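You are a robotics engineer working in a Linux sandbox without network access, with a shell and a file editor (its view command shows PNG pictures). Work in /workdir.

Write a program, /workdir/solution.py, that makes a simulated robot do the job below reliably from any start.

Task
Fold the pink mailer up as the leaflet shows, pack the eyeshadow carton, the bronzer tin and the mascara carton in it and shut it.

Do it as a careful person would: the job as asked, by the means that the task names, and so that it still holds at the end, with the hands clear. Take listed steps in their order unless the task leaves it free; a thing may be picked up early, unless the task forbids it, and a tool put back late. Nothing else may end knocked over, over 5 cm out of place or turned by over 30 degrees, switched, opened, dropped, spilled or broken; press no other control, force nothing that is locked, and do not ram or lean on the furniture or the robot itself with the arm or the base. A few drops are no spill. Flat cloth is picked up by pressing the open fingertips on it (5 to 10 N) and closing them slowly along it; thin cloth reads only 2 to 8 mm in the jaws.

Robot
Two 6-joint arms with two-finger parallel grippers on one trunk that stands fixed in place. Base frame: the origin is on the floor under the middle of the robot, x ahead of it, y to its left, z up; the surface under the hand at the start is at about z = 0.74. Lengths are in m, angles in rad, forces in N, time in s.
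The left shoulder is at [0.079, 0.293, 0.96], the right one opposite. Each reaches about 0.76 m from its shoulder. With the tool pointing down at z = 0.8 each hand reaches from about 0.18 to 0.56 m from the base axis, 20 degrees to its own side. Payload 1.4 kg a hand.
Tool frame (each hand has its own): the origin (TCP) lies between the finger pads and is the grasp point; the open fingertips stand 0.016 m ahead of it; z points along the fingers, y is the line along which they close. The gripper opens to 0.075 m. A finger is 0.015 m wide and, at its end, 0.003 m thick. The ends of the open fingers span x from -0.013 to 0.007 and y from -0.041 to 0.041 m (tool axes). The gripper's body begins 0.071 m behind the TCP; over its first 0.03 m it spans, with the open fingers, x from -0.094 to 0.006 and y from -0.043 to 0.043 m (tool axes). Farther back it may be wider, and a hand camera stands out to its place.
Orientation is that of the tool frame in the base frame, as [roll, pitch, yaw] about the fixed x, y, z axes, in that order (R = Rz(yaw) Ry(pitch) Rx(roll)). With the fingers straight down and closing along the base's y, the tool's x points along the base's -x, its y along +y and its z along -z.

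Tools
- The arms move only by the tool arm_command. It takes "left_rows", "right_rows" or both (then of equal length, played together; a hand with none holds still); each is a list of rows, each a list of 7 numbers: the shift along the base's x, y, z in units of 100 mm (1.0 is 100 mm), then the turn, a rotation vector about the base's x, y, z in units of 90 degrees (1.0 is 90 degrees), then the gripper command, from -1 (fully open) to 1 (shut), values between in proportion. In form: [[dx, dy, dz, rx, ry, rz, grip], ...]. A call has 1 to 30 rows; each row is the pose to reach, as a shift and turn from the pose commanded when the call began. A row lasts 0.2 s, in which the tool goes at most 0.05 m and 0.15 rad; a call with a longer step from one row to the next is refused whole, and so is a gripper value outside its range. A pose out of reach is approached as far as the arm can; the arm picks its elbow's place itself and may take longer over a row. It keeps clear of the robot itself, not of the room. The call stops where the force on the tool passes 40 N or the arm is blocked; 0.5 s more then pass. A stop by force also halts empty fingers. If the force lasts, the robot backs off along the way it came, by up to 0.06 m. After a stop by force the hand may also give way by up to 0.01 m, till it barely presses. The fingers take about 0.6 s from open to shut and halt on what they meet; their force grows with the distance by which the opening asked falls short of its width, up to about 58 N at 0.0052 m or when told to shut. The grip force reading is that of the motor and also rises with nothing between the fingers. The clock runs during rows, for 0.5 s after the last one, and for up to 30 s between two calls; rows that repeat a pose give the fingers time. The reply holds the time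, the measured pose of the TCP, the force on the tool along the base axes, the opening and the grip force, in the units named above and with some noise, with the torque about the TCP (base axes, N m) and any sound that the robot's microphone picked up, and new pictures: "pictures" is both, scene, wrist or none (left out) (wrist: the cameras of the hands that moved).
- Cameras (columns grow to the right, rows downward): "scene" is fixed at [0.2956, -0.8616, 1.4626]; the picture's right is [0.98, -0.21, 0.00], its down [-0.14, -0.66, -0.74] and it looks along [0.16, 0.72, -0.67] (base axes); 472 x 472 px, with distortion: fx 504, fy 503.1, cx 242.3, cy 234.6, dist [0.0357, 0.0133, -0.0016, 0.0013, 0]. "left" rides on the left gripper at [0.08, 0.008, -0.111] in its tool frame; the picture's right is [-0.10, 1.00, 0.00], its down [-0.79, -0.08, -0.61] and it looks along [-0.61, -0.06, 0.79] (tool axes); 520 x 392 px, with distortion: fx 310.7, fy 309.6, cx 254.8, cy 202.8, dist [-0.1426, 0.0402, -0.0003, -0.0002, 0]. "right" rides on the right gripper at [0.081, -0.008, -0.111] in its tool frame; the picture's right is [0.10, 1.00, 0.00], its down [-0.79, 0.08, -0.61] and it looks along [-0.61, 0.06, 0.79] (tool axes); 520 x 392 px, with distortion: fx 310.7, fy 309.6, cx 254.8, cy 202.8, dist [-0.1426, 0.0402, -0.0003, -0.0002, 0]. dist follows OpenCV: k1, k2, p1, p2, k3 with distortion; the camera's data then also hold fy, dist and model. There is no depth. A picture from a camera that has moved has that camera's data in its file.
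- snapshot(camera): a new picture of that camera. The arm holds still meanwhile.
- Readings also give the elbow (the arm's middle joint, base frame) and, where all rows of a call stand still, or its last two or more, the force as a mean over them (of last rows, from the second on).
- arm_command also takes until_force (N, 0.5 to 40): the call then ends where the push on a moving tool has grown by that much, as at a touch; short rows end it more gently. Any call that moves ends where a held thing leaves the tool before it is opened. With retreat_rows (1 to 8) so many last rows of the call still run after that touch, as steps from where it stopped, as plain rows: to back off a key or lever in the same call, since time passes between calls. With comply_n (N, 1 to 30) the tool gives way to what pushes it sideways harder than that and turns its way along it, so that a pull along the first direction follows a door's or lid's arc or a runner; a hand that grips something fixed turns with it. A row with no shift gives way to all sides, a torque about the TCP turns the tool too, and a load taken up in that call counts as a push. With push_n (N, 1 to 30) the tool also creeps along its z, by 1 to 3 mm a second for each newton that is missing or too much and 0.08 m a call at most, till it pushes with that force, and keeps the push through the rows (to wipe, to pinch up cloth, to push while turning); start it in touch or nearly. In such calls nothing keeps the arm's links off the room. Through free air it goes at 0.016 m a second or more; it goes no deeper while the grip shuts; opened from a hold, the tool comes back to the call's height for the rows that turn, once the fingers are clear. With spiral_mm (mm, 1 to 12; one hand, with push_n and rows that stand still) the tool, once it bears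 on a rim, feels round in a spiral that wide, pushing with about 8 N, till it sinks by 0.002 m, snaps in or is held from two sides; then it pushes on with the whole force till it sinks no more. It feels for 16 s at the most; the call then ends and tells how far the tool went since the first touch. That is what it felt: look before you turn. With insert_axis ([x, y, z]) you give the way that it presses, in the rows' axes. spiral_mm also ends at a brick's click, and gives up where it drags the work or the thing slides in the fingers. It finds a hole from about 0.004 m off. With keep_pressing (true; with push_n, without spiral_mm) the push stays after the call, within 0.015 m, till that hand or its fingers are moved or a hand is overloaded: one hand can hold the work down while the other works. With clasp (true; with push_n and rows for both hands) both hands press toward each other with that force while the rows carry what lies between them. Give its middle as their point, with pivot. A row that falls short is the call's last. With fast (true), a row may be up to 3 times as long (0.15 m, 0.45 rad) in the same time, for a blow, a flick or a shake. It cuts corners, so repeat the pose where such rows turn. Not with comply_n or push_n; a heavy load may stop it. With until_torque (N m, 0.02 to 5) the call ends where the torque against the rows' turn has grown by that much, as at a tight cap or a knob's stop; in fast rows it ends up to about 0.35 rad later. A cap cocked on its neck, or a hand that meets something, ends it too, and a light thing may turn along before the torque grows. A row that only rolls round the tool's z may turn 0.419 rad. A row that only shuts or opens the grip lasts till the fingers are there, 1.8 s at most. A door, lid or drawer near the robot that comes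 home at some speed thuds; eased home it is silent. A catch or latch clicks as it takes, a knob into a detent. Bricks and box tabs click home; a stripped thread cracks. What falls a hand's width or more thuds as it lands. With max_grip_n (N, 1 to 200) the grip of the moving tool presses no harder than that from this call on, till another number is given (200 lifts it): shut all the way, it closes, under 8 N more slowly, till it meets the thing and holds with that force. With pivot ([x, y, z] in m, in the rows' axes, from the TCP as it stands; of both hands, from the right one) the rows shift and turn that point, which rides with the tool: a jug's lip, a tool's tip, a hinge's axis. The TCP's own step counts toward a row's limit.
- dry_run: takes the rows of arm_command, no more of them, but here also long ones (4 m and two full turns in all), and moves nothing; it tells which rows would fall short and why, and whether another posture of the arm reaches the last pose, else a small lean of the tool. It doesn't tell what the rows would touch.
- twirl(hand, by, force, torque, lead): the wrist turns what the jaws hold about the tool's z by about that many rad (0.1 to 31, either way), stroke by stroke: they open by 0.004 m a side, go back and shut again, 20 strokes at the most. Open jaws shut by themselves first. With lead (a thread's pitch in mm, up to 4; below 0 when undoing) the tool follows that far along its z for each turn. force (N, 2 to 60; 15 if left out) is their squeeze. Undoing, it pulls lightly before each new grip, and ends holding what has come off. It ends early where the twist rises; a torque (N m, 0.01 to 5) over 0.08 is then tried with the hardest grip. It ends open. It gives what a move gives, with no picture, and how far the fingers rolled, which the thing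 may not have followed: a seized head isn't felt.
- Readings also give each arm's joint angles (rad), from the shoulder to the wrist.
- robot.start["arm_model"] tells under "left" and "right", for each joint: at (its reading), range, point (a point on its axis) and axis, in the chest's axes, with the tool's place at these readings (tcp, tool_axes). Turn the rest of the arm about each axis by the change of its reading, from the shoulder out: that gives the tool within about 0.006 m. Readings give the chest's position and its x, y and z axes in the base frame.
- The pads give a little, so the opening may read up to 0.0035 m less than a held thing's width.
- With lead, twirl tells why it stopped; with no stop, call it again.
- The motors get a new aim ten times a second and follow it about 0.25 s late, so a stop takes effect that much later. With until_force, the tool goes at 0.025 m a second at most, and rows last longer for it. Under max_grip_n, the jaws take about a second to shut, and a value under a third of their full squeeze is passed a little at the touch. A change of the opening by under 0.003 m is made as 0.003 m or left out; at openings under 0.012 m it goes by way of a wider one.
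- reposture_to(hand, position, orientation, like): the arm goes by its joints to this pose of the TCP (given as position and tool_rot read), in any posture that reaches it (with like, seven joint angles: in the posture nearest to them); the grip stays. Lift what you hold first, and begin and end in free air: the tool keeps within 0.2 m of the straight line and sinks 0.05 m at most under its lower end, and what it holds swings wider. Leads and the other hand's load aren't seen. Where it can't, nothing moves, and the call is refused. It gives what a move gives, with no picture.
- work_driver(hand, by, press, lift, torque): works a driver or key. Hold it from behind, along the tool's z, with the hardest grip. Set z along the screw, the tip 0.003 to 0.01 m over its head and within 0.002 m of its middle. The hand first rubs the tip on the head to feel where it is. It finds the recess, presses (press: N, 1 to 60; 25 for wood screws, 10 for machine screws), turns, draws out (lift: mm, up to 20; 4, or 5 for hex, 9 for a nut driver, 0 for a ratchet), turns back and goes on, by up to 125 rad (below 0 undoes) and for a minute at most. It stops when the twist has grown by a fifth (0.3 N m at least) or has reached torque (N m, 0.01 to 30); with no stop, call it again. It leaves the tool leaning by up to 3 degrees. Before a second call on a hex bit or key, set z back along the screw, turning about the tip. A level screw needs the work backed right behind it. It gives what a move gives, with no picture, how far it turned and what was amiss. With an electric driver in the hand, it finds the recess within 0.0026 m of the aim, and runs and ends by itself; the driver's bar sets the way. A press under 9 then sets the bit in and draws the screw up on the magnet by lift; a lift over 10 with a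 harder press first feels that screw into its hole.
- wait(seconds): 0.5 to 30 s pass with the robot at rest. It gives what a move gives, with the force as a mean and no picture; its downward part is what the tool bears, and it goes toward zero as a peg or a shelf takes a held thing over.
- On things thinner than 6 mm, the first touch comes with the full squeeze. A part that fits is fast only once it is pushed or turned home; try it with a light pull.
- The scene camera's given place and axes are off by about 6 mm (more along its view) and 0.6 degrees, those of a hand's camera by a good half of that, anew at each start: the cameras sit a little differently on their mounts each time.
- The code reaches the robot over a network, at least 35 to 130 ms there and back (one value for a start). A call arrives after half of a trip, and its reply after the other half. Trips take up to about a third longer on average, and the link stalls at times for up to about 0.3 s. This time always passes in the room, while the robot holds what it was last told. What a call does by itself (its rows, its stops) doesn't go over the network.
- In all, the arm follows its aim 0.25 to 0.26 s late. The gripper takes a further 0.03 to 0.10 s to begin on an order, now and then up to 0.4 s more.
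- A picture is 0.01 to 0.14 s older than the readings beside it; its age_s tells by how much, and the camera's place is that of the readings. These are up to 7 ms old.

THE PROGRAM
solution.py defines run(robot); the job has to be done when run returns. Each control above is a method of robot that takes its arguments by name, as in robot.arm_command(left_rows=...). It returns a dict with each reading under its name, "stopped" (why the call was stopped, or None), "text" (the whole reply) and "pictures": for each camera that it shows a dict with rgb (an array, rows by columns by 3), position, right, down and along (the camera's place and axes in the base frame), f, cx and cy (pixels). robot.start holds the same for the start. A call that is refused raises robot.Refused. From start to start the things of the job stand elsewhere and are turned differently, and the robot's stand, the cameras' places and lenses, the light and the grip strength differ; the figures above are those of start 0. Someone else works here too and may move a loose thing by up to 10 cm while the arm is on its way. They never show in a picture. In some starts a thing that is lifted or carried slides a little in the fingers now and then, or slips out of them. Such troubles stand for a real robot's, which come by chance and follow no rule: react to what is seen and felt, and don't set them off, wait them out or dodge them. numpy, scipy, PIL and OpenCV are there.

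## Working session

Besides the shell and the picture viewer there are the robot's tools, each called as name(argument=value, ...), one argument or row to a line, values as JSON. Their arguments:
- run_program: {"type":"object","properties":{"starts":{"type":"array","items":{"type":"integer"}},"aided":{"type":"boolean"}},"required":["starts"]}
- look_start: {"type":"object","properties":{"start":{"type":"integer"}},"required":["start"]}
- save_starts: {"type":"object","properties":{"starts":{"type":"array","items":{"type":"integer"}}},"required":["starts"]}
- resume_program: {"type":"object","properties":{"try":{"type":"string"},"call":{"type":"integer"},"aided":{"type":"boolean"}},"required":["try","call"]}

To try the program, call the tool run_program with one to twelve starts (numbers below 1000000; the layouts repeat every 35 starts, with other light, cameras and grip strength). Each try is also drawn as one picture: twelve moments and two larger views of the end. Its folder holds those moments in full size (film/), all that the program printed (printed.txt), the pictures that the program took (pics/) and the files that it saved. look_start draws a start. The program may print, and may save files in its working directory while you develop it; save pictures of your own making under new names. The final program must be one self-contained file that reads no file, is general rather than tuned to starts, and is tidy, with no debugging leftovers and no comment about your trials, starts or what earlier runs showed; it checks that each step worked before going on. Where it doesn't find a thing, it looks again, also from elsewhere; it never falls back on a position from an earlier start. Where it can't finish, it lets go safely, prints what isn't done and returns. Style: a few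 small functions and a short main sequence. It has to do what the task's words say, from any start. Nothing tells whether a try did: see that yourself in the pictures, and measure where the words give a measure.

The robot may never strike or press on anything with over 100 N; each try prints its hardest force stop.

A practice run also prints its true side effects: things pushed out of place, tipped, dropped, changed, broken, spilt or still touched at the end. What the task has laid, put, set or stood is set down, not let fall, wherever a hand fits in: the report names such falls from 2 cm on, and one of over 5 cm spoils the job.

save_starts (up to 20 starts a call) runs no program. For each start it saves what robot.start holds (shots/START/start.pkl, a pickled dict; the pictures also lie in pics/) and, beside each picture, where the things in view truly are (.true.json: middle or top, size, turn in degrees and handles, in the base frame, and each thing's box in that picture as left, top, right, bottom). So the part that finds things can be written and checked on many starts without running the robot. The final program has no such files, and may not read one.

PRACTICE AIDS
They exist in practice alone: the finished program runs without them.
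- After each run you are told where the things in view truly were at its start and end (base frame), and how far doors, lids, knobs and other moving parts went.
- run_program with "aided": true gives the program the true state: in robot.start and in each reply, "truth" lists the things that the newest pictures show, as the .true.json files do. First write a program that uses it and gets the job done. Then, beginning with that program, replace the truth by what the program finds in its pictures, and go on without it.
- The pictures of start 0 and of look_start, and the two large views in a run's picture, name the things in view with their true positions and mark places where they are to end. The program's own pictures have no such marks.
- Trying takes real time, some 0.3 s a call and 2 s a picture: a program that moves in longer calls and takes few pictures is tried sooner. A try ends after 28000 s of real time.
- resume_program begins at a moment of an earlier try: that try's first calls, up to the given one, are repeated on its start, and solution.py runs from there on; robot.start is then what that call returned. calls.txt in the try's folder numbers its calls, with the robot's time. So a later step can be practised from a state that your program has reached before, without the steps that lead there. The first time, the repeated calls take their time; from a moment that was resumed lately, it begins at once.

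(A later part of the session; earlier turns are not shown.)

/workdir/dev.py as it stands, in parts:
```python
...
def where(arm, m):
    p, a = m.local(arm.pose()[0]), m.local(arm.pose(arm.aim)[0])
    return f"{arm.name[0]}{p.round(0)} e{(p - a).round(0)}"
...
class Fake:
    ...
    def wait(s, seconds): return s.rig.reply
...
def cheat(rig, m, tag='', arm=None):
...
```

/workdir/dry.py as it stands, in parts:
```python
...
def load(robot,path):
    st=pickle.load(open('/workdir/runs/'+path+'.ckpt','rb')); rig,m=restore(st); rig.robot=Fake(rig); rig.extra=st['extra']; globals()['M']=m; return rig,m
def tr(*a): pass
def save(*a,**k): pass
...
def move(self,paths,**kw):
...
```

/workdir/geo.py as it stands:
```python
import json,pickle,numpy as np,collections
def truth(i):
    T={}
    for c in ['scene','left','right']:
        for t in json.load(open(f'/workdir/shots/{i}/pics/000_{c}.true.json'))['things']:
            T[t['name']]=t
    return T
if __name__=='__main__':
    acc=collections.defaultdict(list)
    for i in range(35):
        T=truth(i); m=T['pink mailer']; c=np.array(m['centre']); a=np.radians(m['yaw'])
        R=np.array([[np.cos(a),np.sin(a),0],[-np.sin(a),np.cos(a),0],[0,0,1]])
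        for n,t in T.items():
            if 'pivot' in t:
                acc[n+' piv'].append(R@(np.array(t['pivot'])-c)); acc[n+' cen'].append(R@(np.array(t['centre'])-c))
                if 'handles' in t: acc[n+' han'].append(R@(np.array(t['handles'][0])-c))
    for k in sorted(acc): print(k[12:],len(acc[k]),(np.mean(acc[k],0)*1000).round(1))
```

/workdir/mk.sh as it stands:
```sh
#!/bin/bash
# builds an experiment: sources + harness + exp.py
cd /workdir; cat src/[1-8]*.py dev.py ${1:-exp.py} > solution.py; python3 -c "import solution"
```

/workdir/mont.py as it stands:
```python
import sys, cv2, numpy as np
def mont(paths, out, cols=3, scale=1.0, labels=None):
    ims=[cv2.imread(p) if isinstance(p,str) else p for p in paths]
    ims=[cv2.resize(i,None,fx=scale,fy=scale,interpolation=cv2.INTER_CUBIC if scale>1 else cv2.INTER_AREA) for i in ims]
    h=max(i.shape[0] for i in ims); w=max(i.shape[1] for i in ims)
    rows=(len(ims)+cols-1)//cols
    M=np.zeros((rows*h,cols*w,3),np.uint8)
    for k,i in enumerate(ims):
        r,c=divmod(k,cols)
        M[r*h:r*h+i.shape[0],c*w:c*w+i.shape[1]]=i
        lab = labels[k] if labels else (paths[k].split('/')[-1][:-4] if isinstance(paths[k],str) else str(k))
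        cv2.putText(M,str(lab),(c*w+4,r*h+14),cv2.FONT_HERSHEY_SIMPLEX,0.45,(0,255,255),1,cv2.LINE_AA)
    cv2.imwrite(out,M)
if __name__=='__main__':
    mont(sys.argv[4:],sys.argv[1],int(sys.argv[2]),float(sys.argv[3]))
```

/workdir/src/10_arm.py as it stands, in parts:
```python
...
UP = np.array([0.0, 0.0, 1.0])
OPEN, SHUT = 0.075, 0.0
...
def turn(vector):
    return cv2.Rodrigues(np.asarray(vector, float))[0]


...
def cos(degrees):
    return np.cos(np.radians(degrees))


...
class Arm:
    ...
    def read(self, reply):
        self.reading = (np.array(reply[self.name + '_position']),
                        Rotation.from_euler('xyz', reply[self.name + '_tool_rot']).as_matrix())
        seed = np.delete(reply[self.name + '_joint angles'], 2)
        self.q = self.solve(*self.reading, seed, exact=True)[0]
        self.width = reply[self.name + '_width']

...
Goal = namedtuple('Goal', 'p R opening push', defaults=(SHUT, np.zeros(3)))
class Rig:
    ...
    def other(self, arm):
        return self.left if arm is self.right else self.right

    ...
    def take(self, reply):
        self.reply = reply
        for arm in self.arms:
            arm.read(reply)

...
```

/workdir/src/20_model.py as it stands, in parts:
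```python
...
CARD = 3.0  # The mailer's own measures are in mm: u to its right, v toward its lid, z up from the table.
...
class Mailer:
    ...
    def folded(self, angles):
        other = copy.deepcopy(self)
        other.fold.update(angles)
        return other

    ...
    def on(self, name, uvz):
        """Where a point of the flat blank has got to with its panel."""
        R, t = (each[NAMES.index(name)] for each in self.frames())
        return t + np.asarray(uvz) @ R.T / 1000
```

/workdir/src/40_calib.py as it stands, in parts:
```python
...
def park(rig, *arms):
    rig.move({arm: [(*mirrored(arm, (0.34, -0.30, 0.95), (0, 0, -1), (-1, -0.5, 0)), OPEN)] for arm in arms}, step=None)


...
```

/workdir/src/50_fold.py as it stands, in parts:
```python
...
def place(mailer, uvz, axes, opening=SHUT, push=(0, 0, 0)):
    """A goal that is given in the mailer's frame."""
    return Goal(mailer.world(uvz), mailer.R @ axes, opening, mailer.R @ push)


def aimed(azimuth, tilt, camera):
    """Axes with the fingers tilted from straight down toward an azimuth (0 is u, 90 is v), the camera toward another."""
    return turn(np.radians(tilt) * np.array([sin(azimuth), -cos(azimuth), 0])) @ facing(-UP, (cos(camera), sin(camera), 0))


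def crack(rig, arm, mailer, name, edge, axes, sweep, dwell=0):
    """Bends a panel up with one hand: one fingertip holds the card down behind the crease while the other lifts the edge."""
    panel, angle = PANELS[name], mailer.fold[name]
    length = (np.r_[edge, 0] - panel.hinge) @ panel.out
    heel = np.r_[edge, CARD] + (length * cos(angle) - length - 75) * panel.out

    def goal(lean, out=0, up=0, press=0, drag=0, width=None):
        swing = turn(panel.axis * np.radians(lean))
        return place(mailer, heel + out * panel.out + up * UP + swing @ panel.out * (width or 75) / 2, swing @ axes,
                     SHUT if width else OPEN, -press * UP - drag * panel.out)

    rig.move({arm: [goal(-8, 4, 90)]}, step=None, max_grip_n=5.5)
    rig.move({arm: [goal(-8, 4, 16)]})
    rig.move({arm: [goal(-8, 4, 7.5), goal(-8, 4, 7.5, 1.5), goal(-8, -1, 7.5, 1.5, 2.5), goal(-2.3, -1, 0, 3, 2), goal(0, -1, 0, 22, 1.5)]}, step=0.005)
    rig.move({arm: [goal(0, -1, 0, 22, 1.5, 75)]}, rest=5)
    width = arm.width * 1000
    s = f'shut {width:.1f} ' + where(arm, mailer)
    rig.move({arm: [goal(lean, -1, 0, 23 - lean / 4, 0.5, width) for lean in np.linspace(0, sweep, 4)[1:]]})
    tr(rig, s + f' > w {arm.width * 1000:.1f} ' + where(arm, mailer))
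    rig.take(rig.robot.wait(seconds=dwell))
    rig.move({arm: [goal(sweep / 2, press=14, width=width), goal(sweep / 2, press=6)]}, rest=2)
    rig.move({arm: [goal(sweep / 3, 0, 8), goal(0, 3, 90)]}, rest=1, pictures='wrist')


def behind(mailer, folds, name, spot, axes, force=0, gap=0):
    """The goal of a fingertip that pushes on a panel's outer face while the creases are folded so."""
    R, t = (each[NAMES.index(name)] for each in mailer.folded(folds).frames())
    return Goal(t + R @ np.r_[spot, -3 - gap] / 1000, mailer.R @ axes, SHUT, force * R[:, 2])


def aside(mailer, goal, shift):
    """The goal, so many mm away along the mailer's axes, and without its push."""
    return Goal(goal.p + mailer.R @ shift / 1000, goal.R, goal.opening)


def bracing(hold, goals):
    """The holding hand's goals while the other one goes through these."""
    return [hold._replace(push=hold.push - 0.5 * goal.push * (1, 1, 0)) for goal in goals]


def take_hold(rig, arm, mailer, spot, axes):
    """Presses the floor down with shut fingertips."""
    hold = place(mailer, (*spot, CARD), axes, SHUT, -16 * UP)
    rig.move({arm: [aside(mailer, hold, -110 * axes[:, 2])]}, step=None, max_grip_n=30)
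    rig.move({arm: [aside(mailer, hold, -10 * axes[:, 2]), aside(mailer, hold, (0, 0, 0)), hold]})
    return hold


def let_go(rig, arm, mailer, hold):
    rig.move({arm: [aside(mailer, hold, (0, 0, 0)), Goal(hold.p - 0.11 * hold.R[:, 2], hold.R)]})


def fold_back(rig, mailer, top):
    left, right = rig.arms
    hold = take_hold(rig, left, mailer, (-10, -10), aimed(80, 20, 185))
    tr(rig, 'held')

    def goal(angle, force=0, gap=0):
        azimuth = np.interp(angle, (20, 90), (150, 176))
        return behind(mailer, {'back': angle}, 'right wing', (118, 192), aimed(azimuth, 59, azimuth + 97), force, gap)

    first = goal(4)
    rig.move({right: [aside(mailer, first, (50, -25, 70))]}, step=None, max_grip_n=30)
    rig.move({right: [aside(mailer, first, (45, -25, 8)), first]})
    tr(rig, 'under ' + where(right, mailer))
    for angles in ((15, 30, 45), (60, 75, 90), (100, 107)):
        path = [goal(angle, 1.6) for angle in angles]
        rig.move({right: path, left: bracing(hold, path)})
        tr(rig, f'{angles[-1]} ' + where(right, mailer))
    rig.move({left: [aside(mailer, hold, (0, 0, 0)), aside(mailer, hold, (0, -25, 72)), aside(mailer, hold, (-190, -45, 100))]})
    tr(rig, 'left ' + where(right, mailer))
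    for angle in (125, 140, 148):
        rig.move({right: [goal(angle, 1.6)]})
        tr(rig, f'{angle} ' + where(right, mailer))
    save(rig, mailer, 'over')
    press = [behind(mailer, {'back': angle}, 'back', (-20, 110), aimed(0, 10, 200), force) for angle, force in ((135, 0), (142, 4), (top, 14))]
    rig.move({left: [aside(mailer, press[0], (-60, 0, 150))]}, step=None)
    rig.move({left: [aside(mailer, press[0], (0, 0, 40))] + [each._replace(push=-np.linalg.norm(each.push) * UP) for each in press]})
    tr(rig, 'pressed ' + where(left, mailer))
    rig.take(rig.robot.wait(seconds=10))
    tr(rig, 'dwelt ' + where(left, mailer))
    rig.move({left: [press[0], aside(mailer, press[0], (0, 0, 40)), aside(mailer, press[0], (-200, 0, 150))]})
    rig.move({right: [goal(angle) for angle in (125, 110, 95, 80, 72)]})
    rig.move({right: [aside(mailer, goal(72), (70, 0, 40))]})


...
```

```bash
cd /workdir && cat src/30_vision.py geom.py off.py; cat runs/031*/printed.txt
```

```text
# ------------------------------------------------------------------------------ seeing

class View:
    """A picture with its camera's place C and axes R."""

    def __init__(self, picture):
        self.rgb, self.C = picture['rgb'], np.array(picture['position'], float)
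        self.R = turn(turn_of(np.array([picture['right'], picture['down'], picture['along']]).T))
        self.pivot = self.C
        self.f = np.array([picture['f'], picture.get('fy', picture['f'])])
        self.middle = np.array([picture['cx'], picture['cy']], float)
        self.dist = np.array(picture.get('dist', np.zeros(5)), float)
        image = cv2.GaussianBlur(self.rgb.astype(np.float32), (0, 0), 0.7) + 4
        self.light = image.mean(2)
        self.pink = np.log(image) @ np.float32([0.45, -1, 0.55])
        self.dark = 62

    def project(self, points):
        X = (np.atleast_2d(points) - self.C) @ self.R
        xy = X[:, :2] / np.maximum(X[:, 2:], 1e-3)
        x, y = xy.T
        r2 = np.minimum(x * x + y * y, 1.8)
        k1, k2, p1, p2, k3 = self.dist
        bent = xy * (1 + k1 * r2 + k2 * r2 ** 2 + k3 * r2 ** 3)[:, None]
        bent += np.c_[2 * p1 * x * y + p2 * (r2 + 2 * x * x), p1 * (r2 + 2 * y * y) + 2 * p2 * x * y]
        return np.where(((r2 == 1.8) | (X[:, 2] < 0.02))[:, None], -1e4, bent * self.f + self.middle)

    def on_plane(self, pixels, z):
        K = np.array([[self.f[0], 0, self.middle[0]], [0, self.f[1], self.middle[1]], [0, 0, 1]])
        xy = cv2.undistortPointsIter(np.asarray(pixels, float).reshape(-1, 1, 2), K, self.dist, None, None, (3, 30, 1e-9))[:, 0]
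        rays = np.c_[xy, np.ones(len(xy))] @ self.R.T
        return self.C + rays * (z - self.C[2]) / rays[:, 2:]

    def shows(self, pixels, margin=2):
        return ((pixels > margin) & (pixels < np.array(self.light.shape[::-1]) - 1 - margin)).all(-1)


def sample(image, pixels):
    x, y = np.moveaxis(pixels.astype(np.float32), -1, 0)
    return cv2.remap(image, x, y, cv2.INTER_LINEAR, borderMode=cv2.BORDER_REPLICATE)


def first_card(frames, eye, points):
    """How far along the ray from the eye through each point (which is at 1) the first card lies."""
    R, t = frames
    start = np.einsum('kji,kj->ki', R, eye - t)[:, None] * 1000
    way = np.einsum('kji,nj->kni', R, points - eye) * 1000
    far = -start[..., 2] / np.where(np.abs(way[..., 2]) < 1e-9, 1e-9, way[..., 2])
    u, v = np.moveaxis(np.clip(np.round(start[..., :2] + far[..., None] * way[..., :2] + (260, 140)), 0, (519, 459)).astype(int), -1, 0)
    return np.where(MASKS[np.arange(len(R))[:, None], v, u] & (far > 0), far, np.inf).min(0)


def edges_in(view, mailer):
    """The mailer's edges that the view should show: panel, point, pixel, way outward, kind, and if card lies behind."""
    frames = R, t = mailer.frames()
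    panel, kind = EDGES[:, 0].astype(int), EDGES[:, 5]
    point = np.einsum('nij,nj->ni', R[panel, :, :2], EDGES[:, 1:3] / 1000) + t[panel]
    out, normal = np.einsum('nij,nj->ni', R[panel, :, :2], EDGES[:, 3:5]), R[panel, :, 2]
    distance = np.linalg.norm(view.C - point, axis=1)[:, None]
    eye, along = (view.C - point) / distance, np.cross(normal, out)
    aside = np.cross(along, eye)
    aside *= (np.sign((aside * out).sum(1)) / np.linalg.norm(aside, axis=1))[:, None]
    into_parent = np.array([-R[NAMES.index(p.parent or 'floor')] @ p.out for p in PANELS.values()])[panel]
    face = (eye * normal).sum(1)
    seen = np.where(kind == CREASE, (into_parent * aside).sum(1) < -0.05, np.abs(face) > 0.12)
    point = point + np.where((kind == CREASE)[:, None], aside, normal * np.sign(face)[:, None]) * CARD / 2000
    pixel = view.project(point)
    outward = (view.project(point + along * 1e-3) - pixel)[:, ::-1] * (1, -1)
    sense = np.sign((outward * (view.project(point + aside * 1e-3) - pixel)).sum(1))
    outward *= (sense / (np.linalg.norm(outward, axis=1) + 1e-9))[:, None]
    gap, near = np.maximum(1.5 * distance / view.f[0], 0.0018), 0.006 / distance[:, 0]
    inside, beyond = first_card(frames, view.C, point - aside * gap), first_card(frames, view.C, point + 2 * aside * gap)
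    seen &= view.shows(pixel, 5) & (inside > 1 - near) & (beyond > np.where(kind == SLOT, 1 - near, 1 + near))
    edges = dict(panel=panel, point=point, pixel=pixel, outward=outward, kind=kind, card=np.isfinite(beyond) & (kind != SLOT))
    return {key: value[seen] for key, value in edges.items()}


def match_edges(view, mailer, reach):
    """Adds to each edge point how many pixels farther out the picture has it, and how surely."""
    edges = edges_in(view, mailer)
    if not len(edges['panel']):
        return dict(edges, offset=np.zeros(0), weight=np.zeros(0))
    steps = np.arange(-reach - 4, reach + 4.01, 0.5)
    pixels = edges['pixel'][:, None] + steps[:, None] * edges['outward'][:, None]
    pink, light = sample(view.pink, pixels), sample(view.light, pixels)
    strength = np.maximum(pink[:, 6:-10] - pink[:, 10:-6], 0) / 0.12
    shading = np.abs(np.log(light[:, 6:-10] / light[:, 10:-6])) / 0.25
    strength = np.maximum(strength, shading * edges['card'][:, None])
    hand = (light[:, 16:] < view.dark) & (edges['kind'] != SLOT)[:, None]
    strength *= (pink[:, 4:-12] > 0.1) & (pink[:, 4:-12] < 0.5) & ~hand & view.shows(pixels[:, 8:-8])
    steps, i = steps[8:-8], np.arange(len(strength))
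    best = np.clip((np.minimum(strength, 2) * (1 - 0.4 * np.abs(steps) / reach)).argmax(1), 1, len(steps) - 2)
    for _ in range(3):
        best = np.clip(best + np.sign(strength[i, best + 1] - strength[i, best - 1]).astype(int)
                       * (np.maximum(strength[i, best + 1], strength[i, best - 1]) > strength[i, best]), 1, len(steps) - 2)
    a, b, c = strength[i, best - 1], strength[i, best], strength[i, best + 1]
    offset = steps[best] + 0.5 * np.clip(0.5 * (a - c) / np.minimum(a - 2 * b + c, -1e-6), -1, 1)
    return dict(edges, offset=offset, weight=np.clip((b - 0.3) / 0.4, 0, 1) * (a > 0) * (c > 0))


def edge_slopes(view, mailer, edges):
    """How the edge points move outward in the picture with the mailer's pose and folds, and with the camera's pose."""
    point, (R, t) = edges['point'], mailer.frames()
    grad = np.stack([((view.project(point + e * 1e-4) - edges['pixel']) * edges['outward']).sum(1) / 1e-4 for e in np.eye(3)], 1)
    axes = np.einsum('kij,kj->ki', R, [p.axis for p in PANELS.values()])
    hinges = np.einsum('kij,kj->ki', R, [p.hinge / 1000 for p in PANELS.values()]) + t
    folds = (np.cross(point[:, None] - hinges, grad[:, None]) * axes).sum(2) * MOVED_BY[edges['panel']]
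    return np.c_[grad, np.cross(point - mailer.centre, grad), folds], -np.c_[grad, np.cross(point - view.pivot, grad)]


def fit(mailer, views, slide=(1e-6, 1e-6), folds=None, camera=(0.001, 0.004), reaches=(16, 10, 6, 4, 3, 3)):
    """Moves the mailer, its folds and the cameras, each about as far as given, till the edges lie on the pictures'.

    Returns the matched edges and the covariance of what was moved."""
    n = 6 + len(NAMES)
    size = np.r_[slide[0], slide[0], 1e-6, 1e-6, 1e-6, slide[1], [np.radians((folds or {}).get(name, 1e-4)) for name in NAMES],
                 np.tile(np.repeat(camera, 3), len(views))]
    gone = np.zeros(len(size))
    for reach in reaches:
        matches, blocks = [match_edges(view, mailer, reach) for view in views], []
        for i, (view, edges) in enumerate(zip(views, matches)):
            blocks.append(np.zeros((len(edges['panel']), len(size))))
            blocks[i][:, :n], blocks[i][:, n + 6 * i:n + 6 * i + 6] = edge_slopes(view, mailer, edges)
        J = np.vstack(blocks) * size
        offset, weight = (np.concatenate([edges[key] for edges in matches]) for key in ('offset', 'weight'))
        step = np.zeros(len(size))
        for share in (1, 0.6, 0.35, 0.25):
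            width = max(reach * share, 0.8)
            w = weight / (1 + ((offset - J @ step) / width) ** 2) ** 2 / max(1.5, width) ** 2
            H = J.T @ (J * w[:, None]) + np.eye(len(size))
            step = np.linalg.solve(H, J.T @ (w * offset) - gone)
        gone += step
        step *= size
        mailer.centre, mailer.R = mailer.centre + step[:3], turn(step[3:6]) @ mailer.R
        for name, change in zip(NAMES, np.degrees(step[6:n])):
            mailer.fold[name] += change
        for view, change in zip(views, step[n:].reshape(-1, 6)):
            spin = turn(change[3:])
            view.C, view.R = view.pivot + spin @ (view.C - view.pivot) + change[:3], spin @ view.R
            view.pivot = view.pivot + change[:3]
    return matches, np.linalg.inv(H) * np.outer(size, size)


def agreeing(edges):
    return (edges['weight'] > 0.3) & (np.abs(edges['offset']) < 1.5)


def from_above(view, image, z=TABLE):
    """The image laid on a level plane, on the grid of GRID; zero where the view doesn't reach."""
    pixels = view.project(np.c_[GRID.reshape(-1, 2), np.full(GRID.size // 2, z)]).reshape(GRID.shape)
    return sample(image.astype(np.float32), pixels) * view.shows(pixels)


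CELL = 0.004
GRID = np.stack(np.meshgrid(np.arange(-0.1, 0.95, CELL), np.arange(-0.7, 0.7, CELL)), -1)


def find_blank(views):
    """The flat blank's pose, to a centimetre or two, or None."""
    pink = sum(from_above(view, (view.pink > 0.12) & (view.pink < 0.45) & (view.light > view.dark)) for view in views)
    half, best = 85, (0, None)
    for yaw in range(-180, 180, 3):
        shape = np.zeros((2 * half + 1, 2 * half + 1), np.float32)
        for panel in PANELS.values():
            cv2.fillPoly(shape, [np.round(panel.outline @ yawed(yaw)[:2, :2].T / 1000 / CELL + half).astype(np.int32)], 1)
        score = cv2.matchTemplate(pink, shape, cv2.TM_CCORR) / shape.sum()
        row, column = np.unravel_index(score.argmax(), score.shape)
        if score.max() > best[0]:
            best = (score.max(), Mailer(*GRID[row + half, column + half], yaw))
    return best[1] if best[0] > 0.4 else None


def find_fingertip(view, guess):
    """The pixel of an open finger's end, which stands dark against what lies behind it, or None."""
    x0, y0 = int(guess[0]) - 30, int(guess[1]) - 30
    window = view.light[y0:y0 + 60, x0:x0 + 60]
    low, high = np.percentile(window, [4, 60])
    count, labels, stats, _ = cv2.connectedComponentsWithStats((window < (low + high) / 2).astype(np.uint8))
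    if count < 2 or high < 1.6 * low:
        return None
    finger = 1 + stats[1:, 4].argmax()
    top = stats[finger, 1]
    if not 4 <= top <= 50:
        return None
    left = max(int(np.mean(np.nonzero(labels[top] == finger))) - 10, 0)
    end = window[top - 3:top + 8, left:left + 21]
    behind = np.median(end[:2])
    cover = np.clip((behind - end) / max(behind - np.percentile(end, 5), 1), 0, 1)
    cover[cover < 0.15] = 0
    width, rows = cover.sum(1), np.arange(len(end))
    y = np.interp(3, np.maximum.accumulate(width), rows)
    x = np.interp(y + 1, rows, cover @ np.arange(end.shape[1]) / np.maximum(width, 1e-6))
    return np.array([x0 + left + x, y0 + top - 3 + y])
exec(open('/workdir/off.py').read())
from scipy.spatial import cKDTree
def _box(x,y,z,s=9):
    g=[np.linspace(a,b,max(2,int((b-a)/s)+2)) for a,b in (x,y,z)]; P=np.stack(np.meshgrid(*g),-1).reshape(-1,3)
    return P[((P==[x[0],y[0],z[0]])|(P==[x[1],y[1],z[1]])).any(1)]
def _finger():
    P=[]
    for d in (0,4,8,13,19,26,33,40,47,54,60,66,72,80,88,98):
        x0=np.interp(d,[0,46,59,66,72],[-5,-44,-59,-74,-92]); t=np.interp(d,[0,20,40,60,88],[2,5.5,10,18,27])
        for x in np.linspace(x0,5.5,max(2,int((5.5-x0)/8)+2)):
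            P+=[(x,0,-d),(x,t,-d)]
        P+=[(x0,t/2,-d),(5.5,t/2,-d)]
    return np.array(P)
FING=_finger()
_a=np.linspace(0,2*np.pi,16,endpoint=False)
BODY=np.vstack([_box((-95,6),(-44,44),(-116,-84)),[(-45+30*np.cos(a),30*np.sin(a),z) for a in _a for z in np.arange(-120,-215,-10)],_box((-15,70),(-8,8),(-141,-129)),_box((62,102),(-25,25),(-152,-112))])
def cloud(a,q,w,true=True):
    p,R,P,A=a.true_chain(q+a.sag(q),a.error) if true else a.chain(q)
    if not true: p=p+R@TIP
    F=FING+(0,w*500,0); H=np.vstack([F,F*(1,-1,1),BODY])
    links=np.vstack([np.linspace(P[i],P[j],n) for i,j,n in ((2,3,14),(3,4,5))]+[[P[3]+A[3]*.015,P[3]-A[3]*.015]])
    return p+H@R.T/1000, -H[:,2]*(np.arange(len(H))<2*len(F))+200*(np.arange(len(H))>=2*len(F)), links
DT=np.array([cv2.distanceTransform(1-p.mask,cv2.DIST_L2,5) for p in PANELS.values()])
def panel_dist(m,P,skip=()):
    R,t=m.frames(); X=np.einsum('kji,knj->kni',R,P[None]-t[:,None])*1000
    u=np.clip(np.round(X[...,0]+260),0,519).astype(int); v=np.clip(np.round(X[...,1]+140),0,459).astype(int)
    out=np.hypot(X[...,0]+260-u,X[...,1]+140-v); D=np.hypot(DT[np.arange(len(R))[:,None],v,u]+np.where(out>1,out,0),X[...,2])-1.5
    for s in skip: D[NAMES.index(s)]=1e3
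    return D
def platform(P): return np.hypot(np.maximum(P[:,0]-.14,0),np.maximum(np.maximum(P[:,2]-.915,.80-P[:,2]),0))*1000
def clearances(m,items,skip=(),tip=25):
    "items: list of (arm, goal, seed q). Returns dict of clearances in mm"
    out={}; sent=[]; qs=[]
    for a,g,q0 in items:
        g=Goal(*g); a.lead=np.zeros(6); q,e=a.solve(g.p,g.R,q0); a.aim=q; s=a.aim_at(q,np.array(g.push,float)); n=a.name[0]; qs.append(q)
        P,depth,links=cloud(a,q,g.opening); far=depth>tip
        D=panel_dist(m,P[far],skip); k=D.min(1).argmin(); out[n+':'+short(NAMES[k])]=D.min()
        out[n+':table']=min((P[far,2].min()-TABLE)*1000+5,(links[:,2].min()-TABLE)*1000-40)
        out[n+':linkcard']=panel_dist(m,links).min()-38
        S=cloud(a,s,g.opening,False); sent.append(S)
        out[n+':plat']=min(platform(S[0]).min(),platform(S[2]).min()-35)-15
        out[n+':lim']=np.minimum(s-a.range[:,0],a.range[:,1]-s).min()*150-e*3000
        if len(items)>1: sent.append((P,depth,links))
    if len(items)>1:
        d=[]
        for A,B in ((sent[0],sent[2]),(sent[1],sent[3])):
            TA,TB=cKDTree(A[0]),cKDTree(B[0]); d.append(min(TA.query(B[0][::2])[0].min()*1000,TA.query(B[2])[0].min()*1000-38,TB.query(A[2])[0].min()*1000-38,cKDTree(A[2]).query(B[2])[0].min()*1000-76))
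        out['hands']=min(d)-20
    return out,qs
def brief(c,lim=25): return ' '.join(f'{k}={v:.0f}' for k,v in sorted(c.items(),key=lambda x:x[1]) if v<lim)
def fresh():
    rig=Rig(type('R',(),dict(start=start(19)))); return rig
def picture(m,items,eyes=((-.1,-.5,1.1),(.36,0,1.7),(.36,-.9,.85)),f=900):
    ims=[]
    for eye in eyes:
        eye=np.array(eye,float); look=m.centre+(0,0,.08); z=unit(look-eye); x=unit(np.cross(z,UP if abs(z[2])<.95 else (1,0,0))); y=np.cross(z,x)
        v=View(dict(rgb=np.zeros((420,520,3),np.uint8),position=eye,right=x,down=y,along=z,f=f*np.linalg.norm(look-eye),cx=260,cy=210)); im=np.full((420,520,3),255,np.uint8)
        for n,p in PANELS.items(): cv2.polylines(im,[v.project(m.on(n,np.c_[p.outline,0*p.outline[:,0]])).round().astype(np.int32)],True,(150,80,220),1,cv2.LINE_AA)
        for (a,g,q),col in zip(items,((200,60,0),(0,130,0))):
            P,d,l=cloud(a,a.solve(g[0],g[1],q)[0],Goal(*g).opening)
            for uv in v.project(P): cv2.circle(im,tuple(np.round(uv).astype(int)),0,col,-1)
            for uv in v.project(l): cv2.circle(im,tuple(np.round(uv).astype(int)),int(f*.035),col,1)
        ims.append(im)
    return ims
if False:
    rig,m=restore(pickle.load(open('runs/011_start19/cal.ckpt','rb'))); L,a=rig.arms
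    for t,w in ((15,.03),(20,.03),(25,.03)):
        R=m.R@facing((0,sin(t),-cos(t)),(1,0,0)); p=m.world([50,-135.2,20])+R@[0,np.sign(R[:,1]@m.R[:,1])*w/2,0]
        print(t,brief(clearances(m,[(a,(p,R,w),a.q)])[0]))
    for f,h,N,C,u,t,w in (((.25,-.15,-1),(-70,10,3),23,12,30,4,.075),((.6,0,-.8),(-35,15,3),20,9,40,10,.045)):
      for th in (0,5,15):
        R=m.R@facing((0,sin(t),-cos(t)),(1,0,0)); p=m.folded({'front':th}).on('front',(u,-127.2,-1.5))+R@[0,np.sign(R[:,1]@m.R[:,1])*w/2,0]; F=m.R@[0,C,0]
        print(th,brief(clearances(m,[(a,(p,R,w,F),a.q),(L,(m.world(h),m.R@facing(f,(0,-1,0)),0,-N*UP-.6*F),L.q)])[0],60))
def aimed(az,tilt,cam):
    "fingers tilted from straight down by tilt toward azimuth az (0=+u, 90=+v); camera toward azimuth cam"
    return turn(np.radians(tilt)*np.array([sin(az),-cos(az),0]))@facing((0,0,-1),(cos(cam),sin(cam),0))
def score(frames,x,xcs=(.345,.385),show=False,cap=22,tip=25):
    tot=[]
    for xc in xcs:
        m0=Mailer(xc,0,-90); qs=None
        for m,goals,*skip in frames(m0,x):
            if qs is None: qs=[SEED[a.name] for a,g in goals]
            c,qs=clearances(m,[(a,g,q) for (a,g),q in zip(goals,qs)],skip[0] if skip else (),tip); tot+=list(c.values())
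            if show: print('  ',xc,brief(c,cap))
    tot=np.minimum(tot,cap+10); return -np.log(np.sum(np.exp(-(tot-tot.min())/5)))*5+tot.min()
def optimise(frames,x0,sig,n=150,pen=None,seed=0,**kw):
    rng=np.random.default_rng(seed); x=np.array(x0,float); sig=np.array(sig,float); f=lambda x:score(frames,x,**kw)-(pen(x) if pen else 0); best=f(x); s=1
    for i in range(n):
        y=x+s*sig*rng.normal(size=len(x))*(rng.random(len(x))<.5); v=f(y)
        if v>best: x,best=y,v; s=min(s*1.3,1.5)
        else: s=max(s*.95,.15)
    print('best',round(best,1),x.round().tolist()); score(frames,x.round(),show=True,**kw); return x.round()
RIG=fresh(); LA,RA=RIG.arms
SEED={'right':np.array([.5,.5,1.5,.9,1.57,0]),'left':np.array([-.5,.5,1.5,.9,1.57,0])}
if abs(np.linalg.norm(LA.chain(SEED['left'])[0][1])>.4): SEED['left'][0]*=-1
import glob
for _f in sorted(glob.glob('/workdir/src/[1-8]*.py'))+['/workdir/dev.py']: exec(compile(open(_f).read(),_f,'exec'))
from mont import mont
from geo import truth
def start(i): return pickle.load(open(f'/workdir/shots/{i}/start.pkl','rb'))
def draw(m,view,sc=2,reach=3):
    im=cv2.resize(view.rgb[...,::-1].copy(),None,fx=sc,fy=sc,interpolation=cv2.INTER_CUBIC); o=match_edges(view,m,reach)
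    for uv,g,c in zip(o['pixel'],agreeing(o),o['card']):
        cv2.circle(im,tuple(np.round(((uv+.5)*sc-.5)*16).astype(int)),int(8*sc),((0,255,0) if not c else (255,255,0)) if g else (0,0,255),-1,cv2.LINE_AA,4)
    return im
def loadview(path):
    e=pickle.load(open(path,'rb')); d=e['view']
    v=View(dict(rgb=d['rgb'],position=d['C'],right=d['R'][:,0],down=d['R'][:,1],along=d['R'][:,2],f=d['f'][0],fy=d['f'][1],cx=d['middle'][0],cy=d['middle'][1],dist=d['dist']))
    for k in ('pivot','joints'):
        if k in d: setattr(v,k,d[k])
    m=Mailer(0,0,0); vars(m).update(e['mailer']); return v,m,e
0 G7 P20: r[116.  89.   1.] e[-1. -1. -2.] shut w65.7 g9 B0 r[117.  89.   2.] e[-0. -1. -1.] | w30.9 g0 B0 || w17.1 g6 B0
0 G10 P20: r[115.  89.   1.] e[-2. -1. -2.] shut w70.8 g12 B0 r[116.  88.   1.] e[-1. -2. -2.] | w49.2 g0 B0 || w29.1 g6 B0
0 G14 P20: r[115.  87.   0.] e[-2. -3. -3.] shut w71.4 g14 B0 r[115.  87.   1.] e[-2. -4. -2.] | w71.1 g13 B4 | w71.1 g11 B9 | w70.5 g10 B17 || w70.5 g9 B17
0 G20 P20: r[116.  88.   1.] e[-1. -2. -2.] shut w70.2 g16 B2 r[115.  88.   1.] e[-2. -2. -2.] | w70.2 g16 B7 | w68.1 g9 B12 | w63.3 g17 B19 || w63.3 g16 B19
```

View /workdir/start0/pics/000_scene.png

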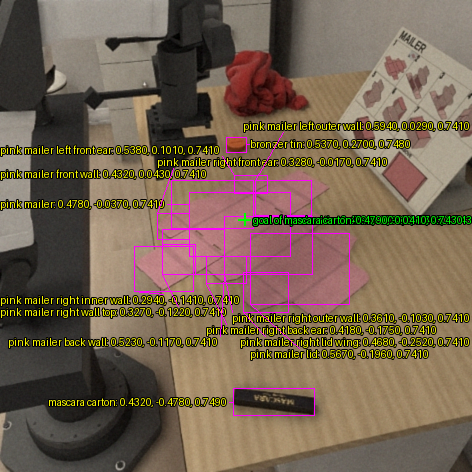

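```bash
cd /workdir && python3 - <<'E'
import re
s=open('src/50_fold.py').read()
a=s.index("    def goal(lean, out=0"); b=s.index("def behind(")
s=s[:a]+'''    def goal(lean, up=0, press=0, width=None):
        swing = turn(panel.axis * np.radians(lean))
        return place(mailer, heel + up * UP + swing @ panel.out * (width or 75) / 2, swing @ axes, SHUT if width else OPEN, -press * UP)

    rig.move({arm: [goal(-3, 80)]}, step=None, max_grip_n=15)
    rig.move({arm: [goal(-3, 12)]})
    rig.move({arm: [goal(-3), goal(-3, 0, 8), goal(0, 0, 20)]}, step=0.005)
    rig.move({arm: [goal(0, 0, 20, 75)]}, rest=6)
    width = arm.width * 1000
    s = f'shut {width:.1f} ' + where(arm, mailer)
    rig.move({arm: [goal(lean, 0, 21 - lean / 6, width) for lean in np.linspace(0, sweep, 4)[1:]]}, step=0.008)
    tr(rig, s + f' > w {arm.width * 1000:.1f} ' + where(arm, mailer))
    rig.take(rig.robot.wait(seconds=dwell))
    rig.move({arm: [goal(sweep / 2, 0, 14, width), goal(sweep / 2, 0, 6)]}, rest=2)
    rig.move({arm: [goal(sweep / 3, 8), goal(0, 90)]}, rest=1, pictures='wrist')


'''+s[b:]
s=s.replace("(length * cos(angle) - length - 75) * panel.out","(length * cos(angle) - length - 71) * panel.out")
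open('src/50_fold.py','w').write(s)
E
cat > exp.py <<'E'
def run(robot):
    rig, m = load(robot, '027_start19/front')
    L, R = rig.arms
    cheat(rig,m,'start')
    crack(rig,R,m,'back',(117,123.6),aimed(0,0,180),36,6)
    cheat(rig,m,'cracked',R); save(rig,m,'cracked')
    if not isinstance(rig.robot,Fake) and m.fold['back']<7: return
    park(rig,R)
    fold_back(rig,m,150)
    park(rig,L,R)
    cheat(rig,m,'back'); save(rig,m,'back')
E
./mk.sh && python3 dry.py
```

```text
take_hold:61 l:front=0
fold_back:79 l:front=0
fold_back:80 l:front=0
fold_back:84 r:RW=-1 l:front=0
fold_back:84 r:RW=-1 l:front=0
fold_back:84 r:RW=-1 l:front=0
fold_back:86 r:RW=-1 l:front=0
fold_back:89 r:RW=0
fold_back:89 r:RW=3
fold_back:94 r:RW=-1
fold_back:98 r:RW=-1
fold_back:99 r:RW=-1
dry ok
```

```bash
cd /workdir && sed -i 's/(-10, -10), aimed(80, 20, 185)/(-10, -2), aimed(80, 20, 185)/' src/50_fold.py && ./mk.sh && python3 dry.py | sort | uniq -c
```

```text
      1 dry ok
      1 fold_back:79 l:front=-0
      1 fold_back:80 l:front=-0
      1 fold_back:84 l:linkcard=-2 r:RW=-1 l:front=-0
      2 fold_back:84 r:RW=-1 l:front=-0
      1 fold_back:86 l:linkcard=-2 r:RW=-1 l:front=-0
      1 fold_back:89 r:RW=0
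      1 fold_back:89 r:RW=3
      1 fold_back:94 r:RW=-1
      1 fold_back:98 r:RW=-1
      1 fold_back:99 r:RW=-1
      1 take_hold:61 l:front=-0
```

resume_program(
  try="027_start19",
  call=65,
  aided=true,
)

```text
start 19: the program ran to its end; ended at 218 s after 12 calls; force stops 0; side effects: none; picture: runs/032_start19/film.png
truly, at the start (base frame, m): pink mailer middle [0.379, -0.035, 0.741], turned -87.0 degrees; eyeshadow carton middle [0.289, 0.272, 0.748], turned 73.0 degrees; pink mailer inside top [0.383, -0.035, 0.743], turned -87.0 degrees; bronzer tin middle [0.4, 0.297, 0.748], turned -75.0 degrees; mascara carton middle [0.331, -0.357, 0.749], turned -54.0 degrees; pink mailer right front ear middle [0.295, -0.16, 0.741], turned to -0.0 degrees (shut 90.0, open 0.0); pink mailer left front ear middle [0.283, 0.08, 0.741], turned to -0.0 degrees (shut 90.0, open 0.0); pink mailer left wall top middle [0.37, 0.137, 0.741], turned to 0.0 degrees (shut 90.0, open 0.0); pink mailer left outer wall middle [0.372, 0.099, 0.741], turned to -0.0 degrees (shut 90.0, open 0.0); pink mailer left inner wall middle [0.368, 0.176, 0.741], turned to 0.0 degrees (shut 90.0, open 0.0); pink mailer right outer wall middle [0.386, -0.169, 0.741], turned to -0.0 degrees (shut 90.0, open 0.0); pink mailer front wall middle [0.288, -0.04, 0.741], turned to 0.0 degrees (shut 90.0, open 0.0); pink mailer right wall top middle [0.388, -0.208, 0.741], turned to 0.0 degrees (shut 90.0, open 0.0); pink mailer right inner wall middle [0.39, -0.246, 0.741], turned to 0.0 degrees (shut 90.0, open 0.0); pink mailer left back ear middle [0.464, 0.089, 0.741], turned to 0.0 degrees (shut 90.0, open 0.0); pink mailer right back ear middle [0.476, -0.15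, 0.741], turned to 0.0 degrees (shut 90.0, open 0.0)
truly, at the end (base frame, m): pink mailer middle [0.394, -0.037, 0.741], turned -84.0 degrees; eyeshadow carton middle [0.289, 0.272, 0.748], turned 73.0 degrees; pink mailer inside top [0.398, -0.036, 0.743], turned -84.0 degrees; bronzer tin middle [0.4, 0.297, 0.748], turned -75.0 degrees; mascara carton middle [0.331, -0.357, 0.749], turned -54.0 degrees; pink mailer right back ear middle [0.497, -0.146, 0.742], turned to 0.0 degrees (shut 90.0, open 0.0); pink mailer right outer wall middle [0.409, -0.17, 0.741], turned to -0.0 degrees (shut 90.0, open 0.0); pink mailer right lid wing middle [0.588, -0.13, 0.742], turned to 0.0 degrees (shut 90.0, open 0.0); pink mailer right wall top middle [0.413, -0.208, 0.742], turned to 0.2 degrees (shut 90.0, open 0.0); pink mailer back wall middle [0.486, -0.027, 0.742], turned to 0.0 degrees (shut 90.0, open 0.0); pink mailer right inner wall middle [0.417, -0.246, 0.742], turned to 0.0 degrees (shut 90.0, open 0.0); pink mailer right front ear middle [0.344, -0.163, 0.775], turned to -8.7 degrees (shut 90.0, open 0.0); pink mailer lid middle [0.576, -0.017, 0.742], turned to -0.0 degrees (shut 90.0, open 0.0); pink mailer front wall middle [0.335, -0.043, 0.777], turned to 85.3 degrees (shut 90.0, open 0.0); pink mailer tuck flap middle [0.662, -0.008, 0.741], turned to 0.0 degrees (shut 90.0, open 0.0); pink mailer left inner wall middle [0.372, 0.173, 0.742], turned to 0.0 degrees (shut 90.0, open 0.0)
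truly, parts that move: pink mailer right front ear turns from 90 (shut) to 0 (open) degrees: -0 at the start, -8.8 to -0 on the way, -8.7 at the end; pink mailer left front ear turns from 90 (shut) to 0 (open) degrees: -0 at the start, -8.8 to -0 on the way, -8.8 at the end; pink mailer left wall top turns from 90 (shut) to 0 (open) degrees: 0 at the start, 0 to 0 on the way, -0 at the end; pink mailer left outer wall turns from 90 (shut) to 0 (open) degrees: -0 at the start, -0 to -0 on the way, 0 at the end; pink mailer left inner wall turns from 90 (shut) to 0 (open) degrees: 0 at the start, 0 to 0 on the way, 0 at the end; pink mailer right outer wall turns from 90 (shut) to 0 (open) degrees: -0 at the start, -0 to -0 on the way, -0 at the end; pink mailer front wall turns from 90 (shut) to 0 (open) degrees: 0 at the start, 0 to 85.5 on the way, 85.3 at the end; pink mailer right wall top turns from 90 (shut) to 0 (open) degrees: 0 at the start, 0 to 0.2 on the way, 0.2 at the end
== start 0.395,-0.035,0.741 y-84.0 t0 FW=86 LFE=-9 RFE=-9
shut 73.2 r[115.  88.   0.] e[-2. -2. -3.] > w 1.8 r[116.  57.   5.] e[ -1. -26. -20.] 0.396,-0.037,0.742 y-83.0 t0 FW=85 LFE=-9? RFE=-9
== cracked 0.394,-0.037,0.741 y-84.0 t0 FW=85 LFE=-9? RFE=-9
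[ckpt cracked call 77 t=217]
```

```bash
cd /workdir && python3 - <<'E'
s=open('src/50_fold.py').read()
a=s.index("def fold_back("); b=s.index("    for angles in ((15, 30, 45)")
s=s[:a]+'''def prop(rig, pusher, mailer, way, u, lean, lift):
    """Gets a fingertip under a flat panel, along the given way, while the other hand lifts the blank by its front wall."""
    arm = rig.other(pusher)

    def goal(opening, back=0, lean=0, lift=0):
        angle = mailer.fold['front'] - lean
        p = mailer.folded({'front': angle}).on('front', (u, -102 - back, 0))
        return Goal(p + lift * UP / 1000, mailer.R @ aimed(90, 90 - angle, 90 - 90 * arm.side), opening)

    rig.move({arm: [goal(0.045, 70)], pusher: way[:1]}, step=None, max_grip_n=30)
    rig.move({arm: [goal(0.045)]})
    rig.move({arm: [goal(SHUT)]}, rest=4)
    tr(rig, f'pinched {arm.width * 1000:.1f} ' + where(arm, mailer))
    rig.move({arm: [goal(SHUT, 0, lean, lift)]}, rest=1, pictures='both')
    tr(rig, 'lifted ' + where(arm, mailer))
    rig.move({pusher: way[1:]})
    rig.move({arm: [goal(SHUT, 0, 4, 1)]})
    rig.move({arm: [goal(0.045, 0, 4, 1)]}, rest=2)
    rig.move({arm: [goal(0.045, 60)]}, pictures='both')
    tr(rig, 'propped ' + where(pusher, mailer))


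def fold_back(rig, mailer, top):
    left, right = rig.arms

    def goal(angle, force=0, gap=0):
        azimuth = np.interp(angle, (20, 90), (150, 176))
        return behind(mailer, {'back': angle}, 'right wing', (118, 192), aimed(azimuth, 59, azimuth + 97), force, gap)

    first = goal(6)
    prop(rig, right, mailer, [aside(mailer, first, (60, -30, 70)), aside(mailer, first, (55, -30, 5)), first], 0, 22, 28)
    hold = take_hold(rig, left, mailer, (-10, -2), aimed(80, 20, 185))
    tr(rig, 'held ' + where(right, mailer))
'''+s[b:]
open('src/50_fold.py','w').write(s)
E
cat > exp.py <<'E'
def run(robot):
    rig, m = load(robot, '027_start19/front')
    L, R = rig.arms
    cheat(rig,m,'start')
    fold_back(rig,m,150)
    park(rig,L,R)
    cheat(rig,m,'back'); save(rig,m,'back')
E
./mk.sh && python3 dry.py | uniq -c
```

```text
      1 prop:80 l:front=-0
      1 prop:85 l:front=1
      1 take_hold:61 l:front=-0
      2 fold_back:104 r:RW=-1 l:front=-0
      1 fold_back:104 l:linkcard=-2 r:RW=-1 l:front=-0
      1 fold_back:106 l:linkcard=-2 r:RW=-1 l:front=-0
      1 fold_back:109 r:RW=0
      1 fold_back:109 r:RW=3
      1 fold_back:114 r:RW=-1
      1 fold_back:118 r:RW=-1
      1 fold_back:119 r:RW=-1
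      1 dry ok
```

```bash
cd /workdir && python3 - <<'E'
s=open('src/50_fold.py').read()
s=s.replace('''def take_hold(rig, arm, mailer, spot, axes):
    """Presses the floor down with shut fingertips."""
    hold = place(mailer, (*spot, CARD), axes, SHUT, -16 * UP)''','''def take_hold(rig, arm, mailer, spot, axes, opening=SHUT):
    """Presses the card down with the fingertips."""
    hold = place(mailer, (*spot, CARD), axes, opening, -16 * UP)''')
s=s.replace("Goal(hold.p - 0.11 * hold.R[:, 2], hold.R)]})","Goal(hold.p - 0.11 * hold.R[:, 2], hold.R, hold.opening)]})")
a=s.index("    hold = take_hold(rig, left, mailer, (-10, -2)"); b=s.index("    save(rig, mailer, 'over')")
s=s[:a]+'''    hold = take_hold(rig, left, mailer, (-10, -6), aimed(0, 0, 185))
    tr(rig, 'held ' + where(right, mailer))
    path = [goal(angle, 1.6) for angle in (15, 30, 45, 60, 75, 88)] + [goal(66)]
    rig.move({right: path, left: bracing(hold, path)})
    tr(rig, '66 ' + where(right, mailer))
    let_go(rig, left, mailer, hold)
    hold = take_hold(rig, left, mailer, (-205, 0), aimed(0, 0, -90), 0.06)
    for angles in ((80, 95, 110), (125, 138)):
        path = [goal(angle, 1.6) for angle in angles]
        rig.move({right: path, left: bracing(hold, path)})
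        tr(rig, f'{angles[-1]} ' + where(right, mailer))
    let_go(rig, left, mailer, hold)
    tr(rig, 'left ' + where(right, mailer))
'''+s[b:]
s=s.replace("press = [behind(mailer, {'back': angle}, 'back', (-20, 110), aimed(0, 10, 200), force) for angle, force in ((135, 0), (142, 4), (top, 14))]","press = [behind(mailer, {'back': angle}, 'back', (-20, 110), aimed(0, 10, 200), force) for angle, force in ((128, 0), (140, 4), (top, 14))]")
s=s.replace("aside(mailer, press[0], (-60, 0, 150))]}","aside(mailer, press[0], (-130, 10, 130))]}")
s=s.replace("rig.move({left: [aside(mailer, press[0], (0, 0, 40))] +","rig.move({left: [aside(mailer, press[0], (0, 10, 60))] +")
s=s.replace("rig.move({left: [press[0], aside(mailer, press[0], (0, 0, 40)), aside(mailer, press[0], (-200, 0, 150))]})","rig.move({left: [press[0], aside(mailer, press[0], (0, 10, 60)), aside(mailer, press[0], (-230, 0, 130))]})")
open('src/50_fold.py','w').write(s)
E
./mk.sh && python3 dry.py | uniq -c
```

```text
      1 prop:80 l:front=-0
      1 prop:85 l:front=1
      1 fold_back:103 r:RW=-1 l:linkcard=2
      1 let_go:66 r:RW=-1
      1 take_hold:60 r:RW=-1
      1 take_hold:61 r:RW=-1
      1 fold_back:109 r:RW=-1
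      1 fold_back:109 r:RW=0
      1 let_go:66 r:RW=2
      1 fold_back:115 r:RW=2
      1 fold_back:116 r:RW=-1
      1 fold_back:120 r:RW=-1
      1 fold_back:121 r:RW=-1
      1 dry ok
```

resume_program(
  try="027_start19",
  call=65,
  aided=true,
)

```text
start 19: the program ran to its end; ended at 254 s after 26 calls; force stops 0; side effects: none; picture: runs/033_start19/film.png
truly, at the start (base frame, m): pink mailer middle [0.379, -0.035, 0.741], turned -87.0 degrees; eyeshadow carton middle [0.289, 0.272, 0.748], turned 73.0 degrees; pink mailer inside top [0.383, -0.035, 0.743], turned -87.0 degrees; bronzer tin middle [0.4, 0.297, 0.748], turned -75.0 degrees; mascara carton middle [0.331, -0.357, 0.749], turned -54.0 degrees; pink mailer right front ear middle [0.295, -0.16, 0.741], turned to -0.0 degrees (shut 90.0, open 0.0); pink mailer left front ear middle [0.283, 0.08, 0.741], turned to -0.0 degrees (shut 90.0, open 0.0); pink mailer left wall top middle [0.37, 0.137, 0.741], turned to 0.0 degrees (shut 90.0, open 0.0); pink mailer left outer wall middle [0.372, 0.099, 0.741], turned to -0.0 degrees (shut 90.0, open 0.0); pink mailer left inner wall middle [0.368, 0.176, 0.741], turned to 0.0 degrees (shut 90.0, open 0.0); pink mailer right outer wall middle [0.386, -0.169, 0.741], turned to -0.0 degrees (shut 90.0, open 0.0); pink mailer front wall middle [0.288, -0.04, 0.741], turned to 0.0 degrees (shut 90.0, open 0.0); pink mailer right wall top middle [0.388, -0.208, 0.741], turned to 0.0 degrees (shut 90.0, open 0.0); pink mailer right inner wall middle [0.39, -0.246, 0.741], turned to 0.0 degrees (shut 90.0, open 0.0); pink mailer left back ear middle [0.464, 0.089, 0.741], turned to 0.0 degrees (shut 90.0, open 0.0); pink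 mailer right back ear middle [0.476, -0.15, 0.741], turned to 0.0 degrees (shut 90.0, open 0.0)
truly, at the end (base frame, m): pink mailer middle [0.394, -0.035, 0.742], turned -84.0 degrees; eyeshadow carton middle [0.289, 0.272, 0.748], turned 73.0 degrees; pink mailer inside top [0.398, -0.035, 0.743], turned -84.0 degrees; bronzer tin middle [0.4, 0.297, 0.748], turned -75.0 degrees; mascara carton middle [0.331, -0.357, 0.749], turned -54.0 degrees; pink mailer right front ear middle [0.341, -0.161, 0.775], turned to -8.7 degrees (shut 90.0, open 0.0); pink mailer right inner wall middle [0.416, -0.245, 0.742], turned to -0.0 degrees (shut 90.0, open 0.0); pink mailer right wall top middle [0.412, -0.207, 0.742], turned to -0.0 degrees (shut 90.0, open 0.0); pink mailer left inner wall middle [0.372, 0.175, 0.742], turned to 0.1 degrees (shut 90.0, open 0.0); pink mailer right outer wall middle [0.408, -0.169, 0.742], turned to 0.1 degrees (shut 90.0, open 0.0); pink mailer left wall top middle [0.376, 0.137, 0.742], turned to -0.1 degrees (shut 90.0, open 0.0); pink mailer left front ear middle [0.316, 0.077, 0.775], turned to -8.7 degrees (shut 90.0, open 0.0); pink mailer left outer wall middle [0.38, 0.098, 0.742], turned to 0.0 degrees (shut 90.0, open 0.0); pink mailer right back ear middle [0.497, -0.145, 0.742], turned to 0.0 degrees (shut 90.0, open 0.0); pink mailer front wall middle [0.333, -0.042, 0.776], turned to 81.5 degrees (shut 90.0, open 0.0); pink mailer left back ear middle [0.472, 0.094, 0.742], turned to 0.0 degrees (shut 90.0, open 0.0)
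truly, parts that move: pink mailer right front ear turns from 90 (shut) to 0 (open) degrees: -0 at the start, -8.8 to -0 on the way, -8.7 at the end; pink mailer left front ear turns from 90 (shut) to 0 (open) degrees: -0 at the start, -8.8 to -0 on the way, -8.7 at the end; pink mailer left wall top turns from 90 (shut) to 0 (open) degrees: 0 at the start, -0.1 to 0 on the way, -0.1 at the end; pink mailer left outer wall turns from 90 (shut) to 0 (open) degrees: -0 at the start, -0 to -0 on the way, 0 at the end; pink mailer left inner wall turns from 90 (shut) to 0 (open) degrees: 0 at the start, 0 to 0.1 on the way, 0.1 at the end; pink mailer right outer wall turns from 90 (shut) to 0 (open) degrees: -0 at the start, -0 to 0.1 on the way, 0.1 at the end; pink mailer front wall turns from 90 (shut) to 0 (open) degrees: 0 at the start, 0 to 85.6 on the way, 81.5 at the end; pink mailer right wall top turns from 90 (shut) to 0 (open) degrees: 0 at the start, 0 to 0 on the way, -0 at the end
== start 0.395,-0.035,0.741 y-84.0 t0 FW=86 LFE=-9 RFE=-9
pinched 2.7 l[ -1. -61.  47.] e[-1. -1.  0.] 0.395,-0.035,0.741 y-84.0 t0 FW=86 LFE=-9 RFE=-9
lifted l[ -2. -80.  66.] e[-2. -3. -4.] 0.392,-0.034,0.761 y-84.0 t4 FW=61 LFE=-9 RFE=-9?
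propped r[118. 191.  13.] e[-0. -1.  0.] 0.394,-0.035,0.742 y-84.0 t0 FW=82 LFE=-9 RFE=-9
held r[117. 191.  13.] e[-1. -0. -0.] 0.394,-0.035,0.741 y-84.0 t0 FW=82 LFE=-9 RFE=-9
66 r[117. 114. 123.] e[-1. -1. -1.] 0.394,-0.035,0.741 y-84.0 t0 FW=82 LFE=-9 RFE=-9
110 r[118.   6. 126.] e[-0. -7. -4.] 0.394,-0.035,0.742 y-84.0 t0 FW=82 LFE=-9 RFE=-9
138 r[120. -49.  89.] e[ 2. -7. -6.] 0.394,-0.035,0.742 y-84.0 t0 FW=82 LFE=-9 RFE=-9
left r[120. -49.  88.] e[ 2. -6. -6.] 0.394,-0.035,0.742 y-84.0 t0 FW=82 LFE=-9 RFE=-9
[ckpt over call 83 t=225]
pressed l[-41.  -2.   2.] e[-21. -14. -29.] 0.394,-0.035,0.741 y-84.0 t0 FW=82 LFE=-9 RFE=-9
dwelt l[-41.  -2.   2.] e[-21. -14. -29.] 0.394,-0.035,0.741 y-84.0 t0 FW=82 LFE=-9 RFE=-9
== back 0.394,-0.035,0.742 y-84.0 t0 FW=82 LFE=-9 RFE=-9
[ckpt back call 91 t=254]
```

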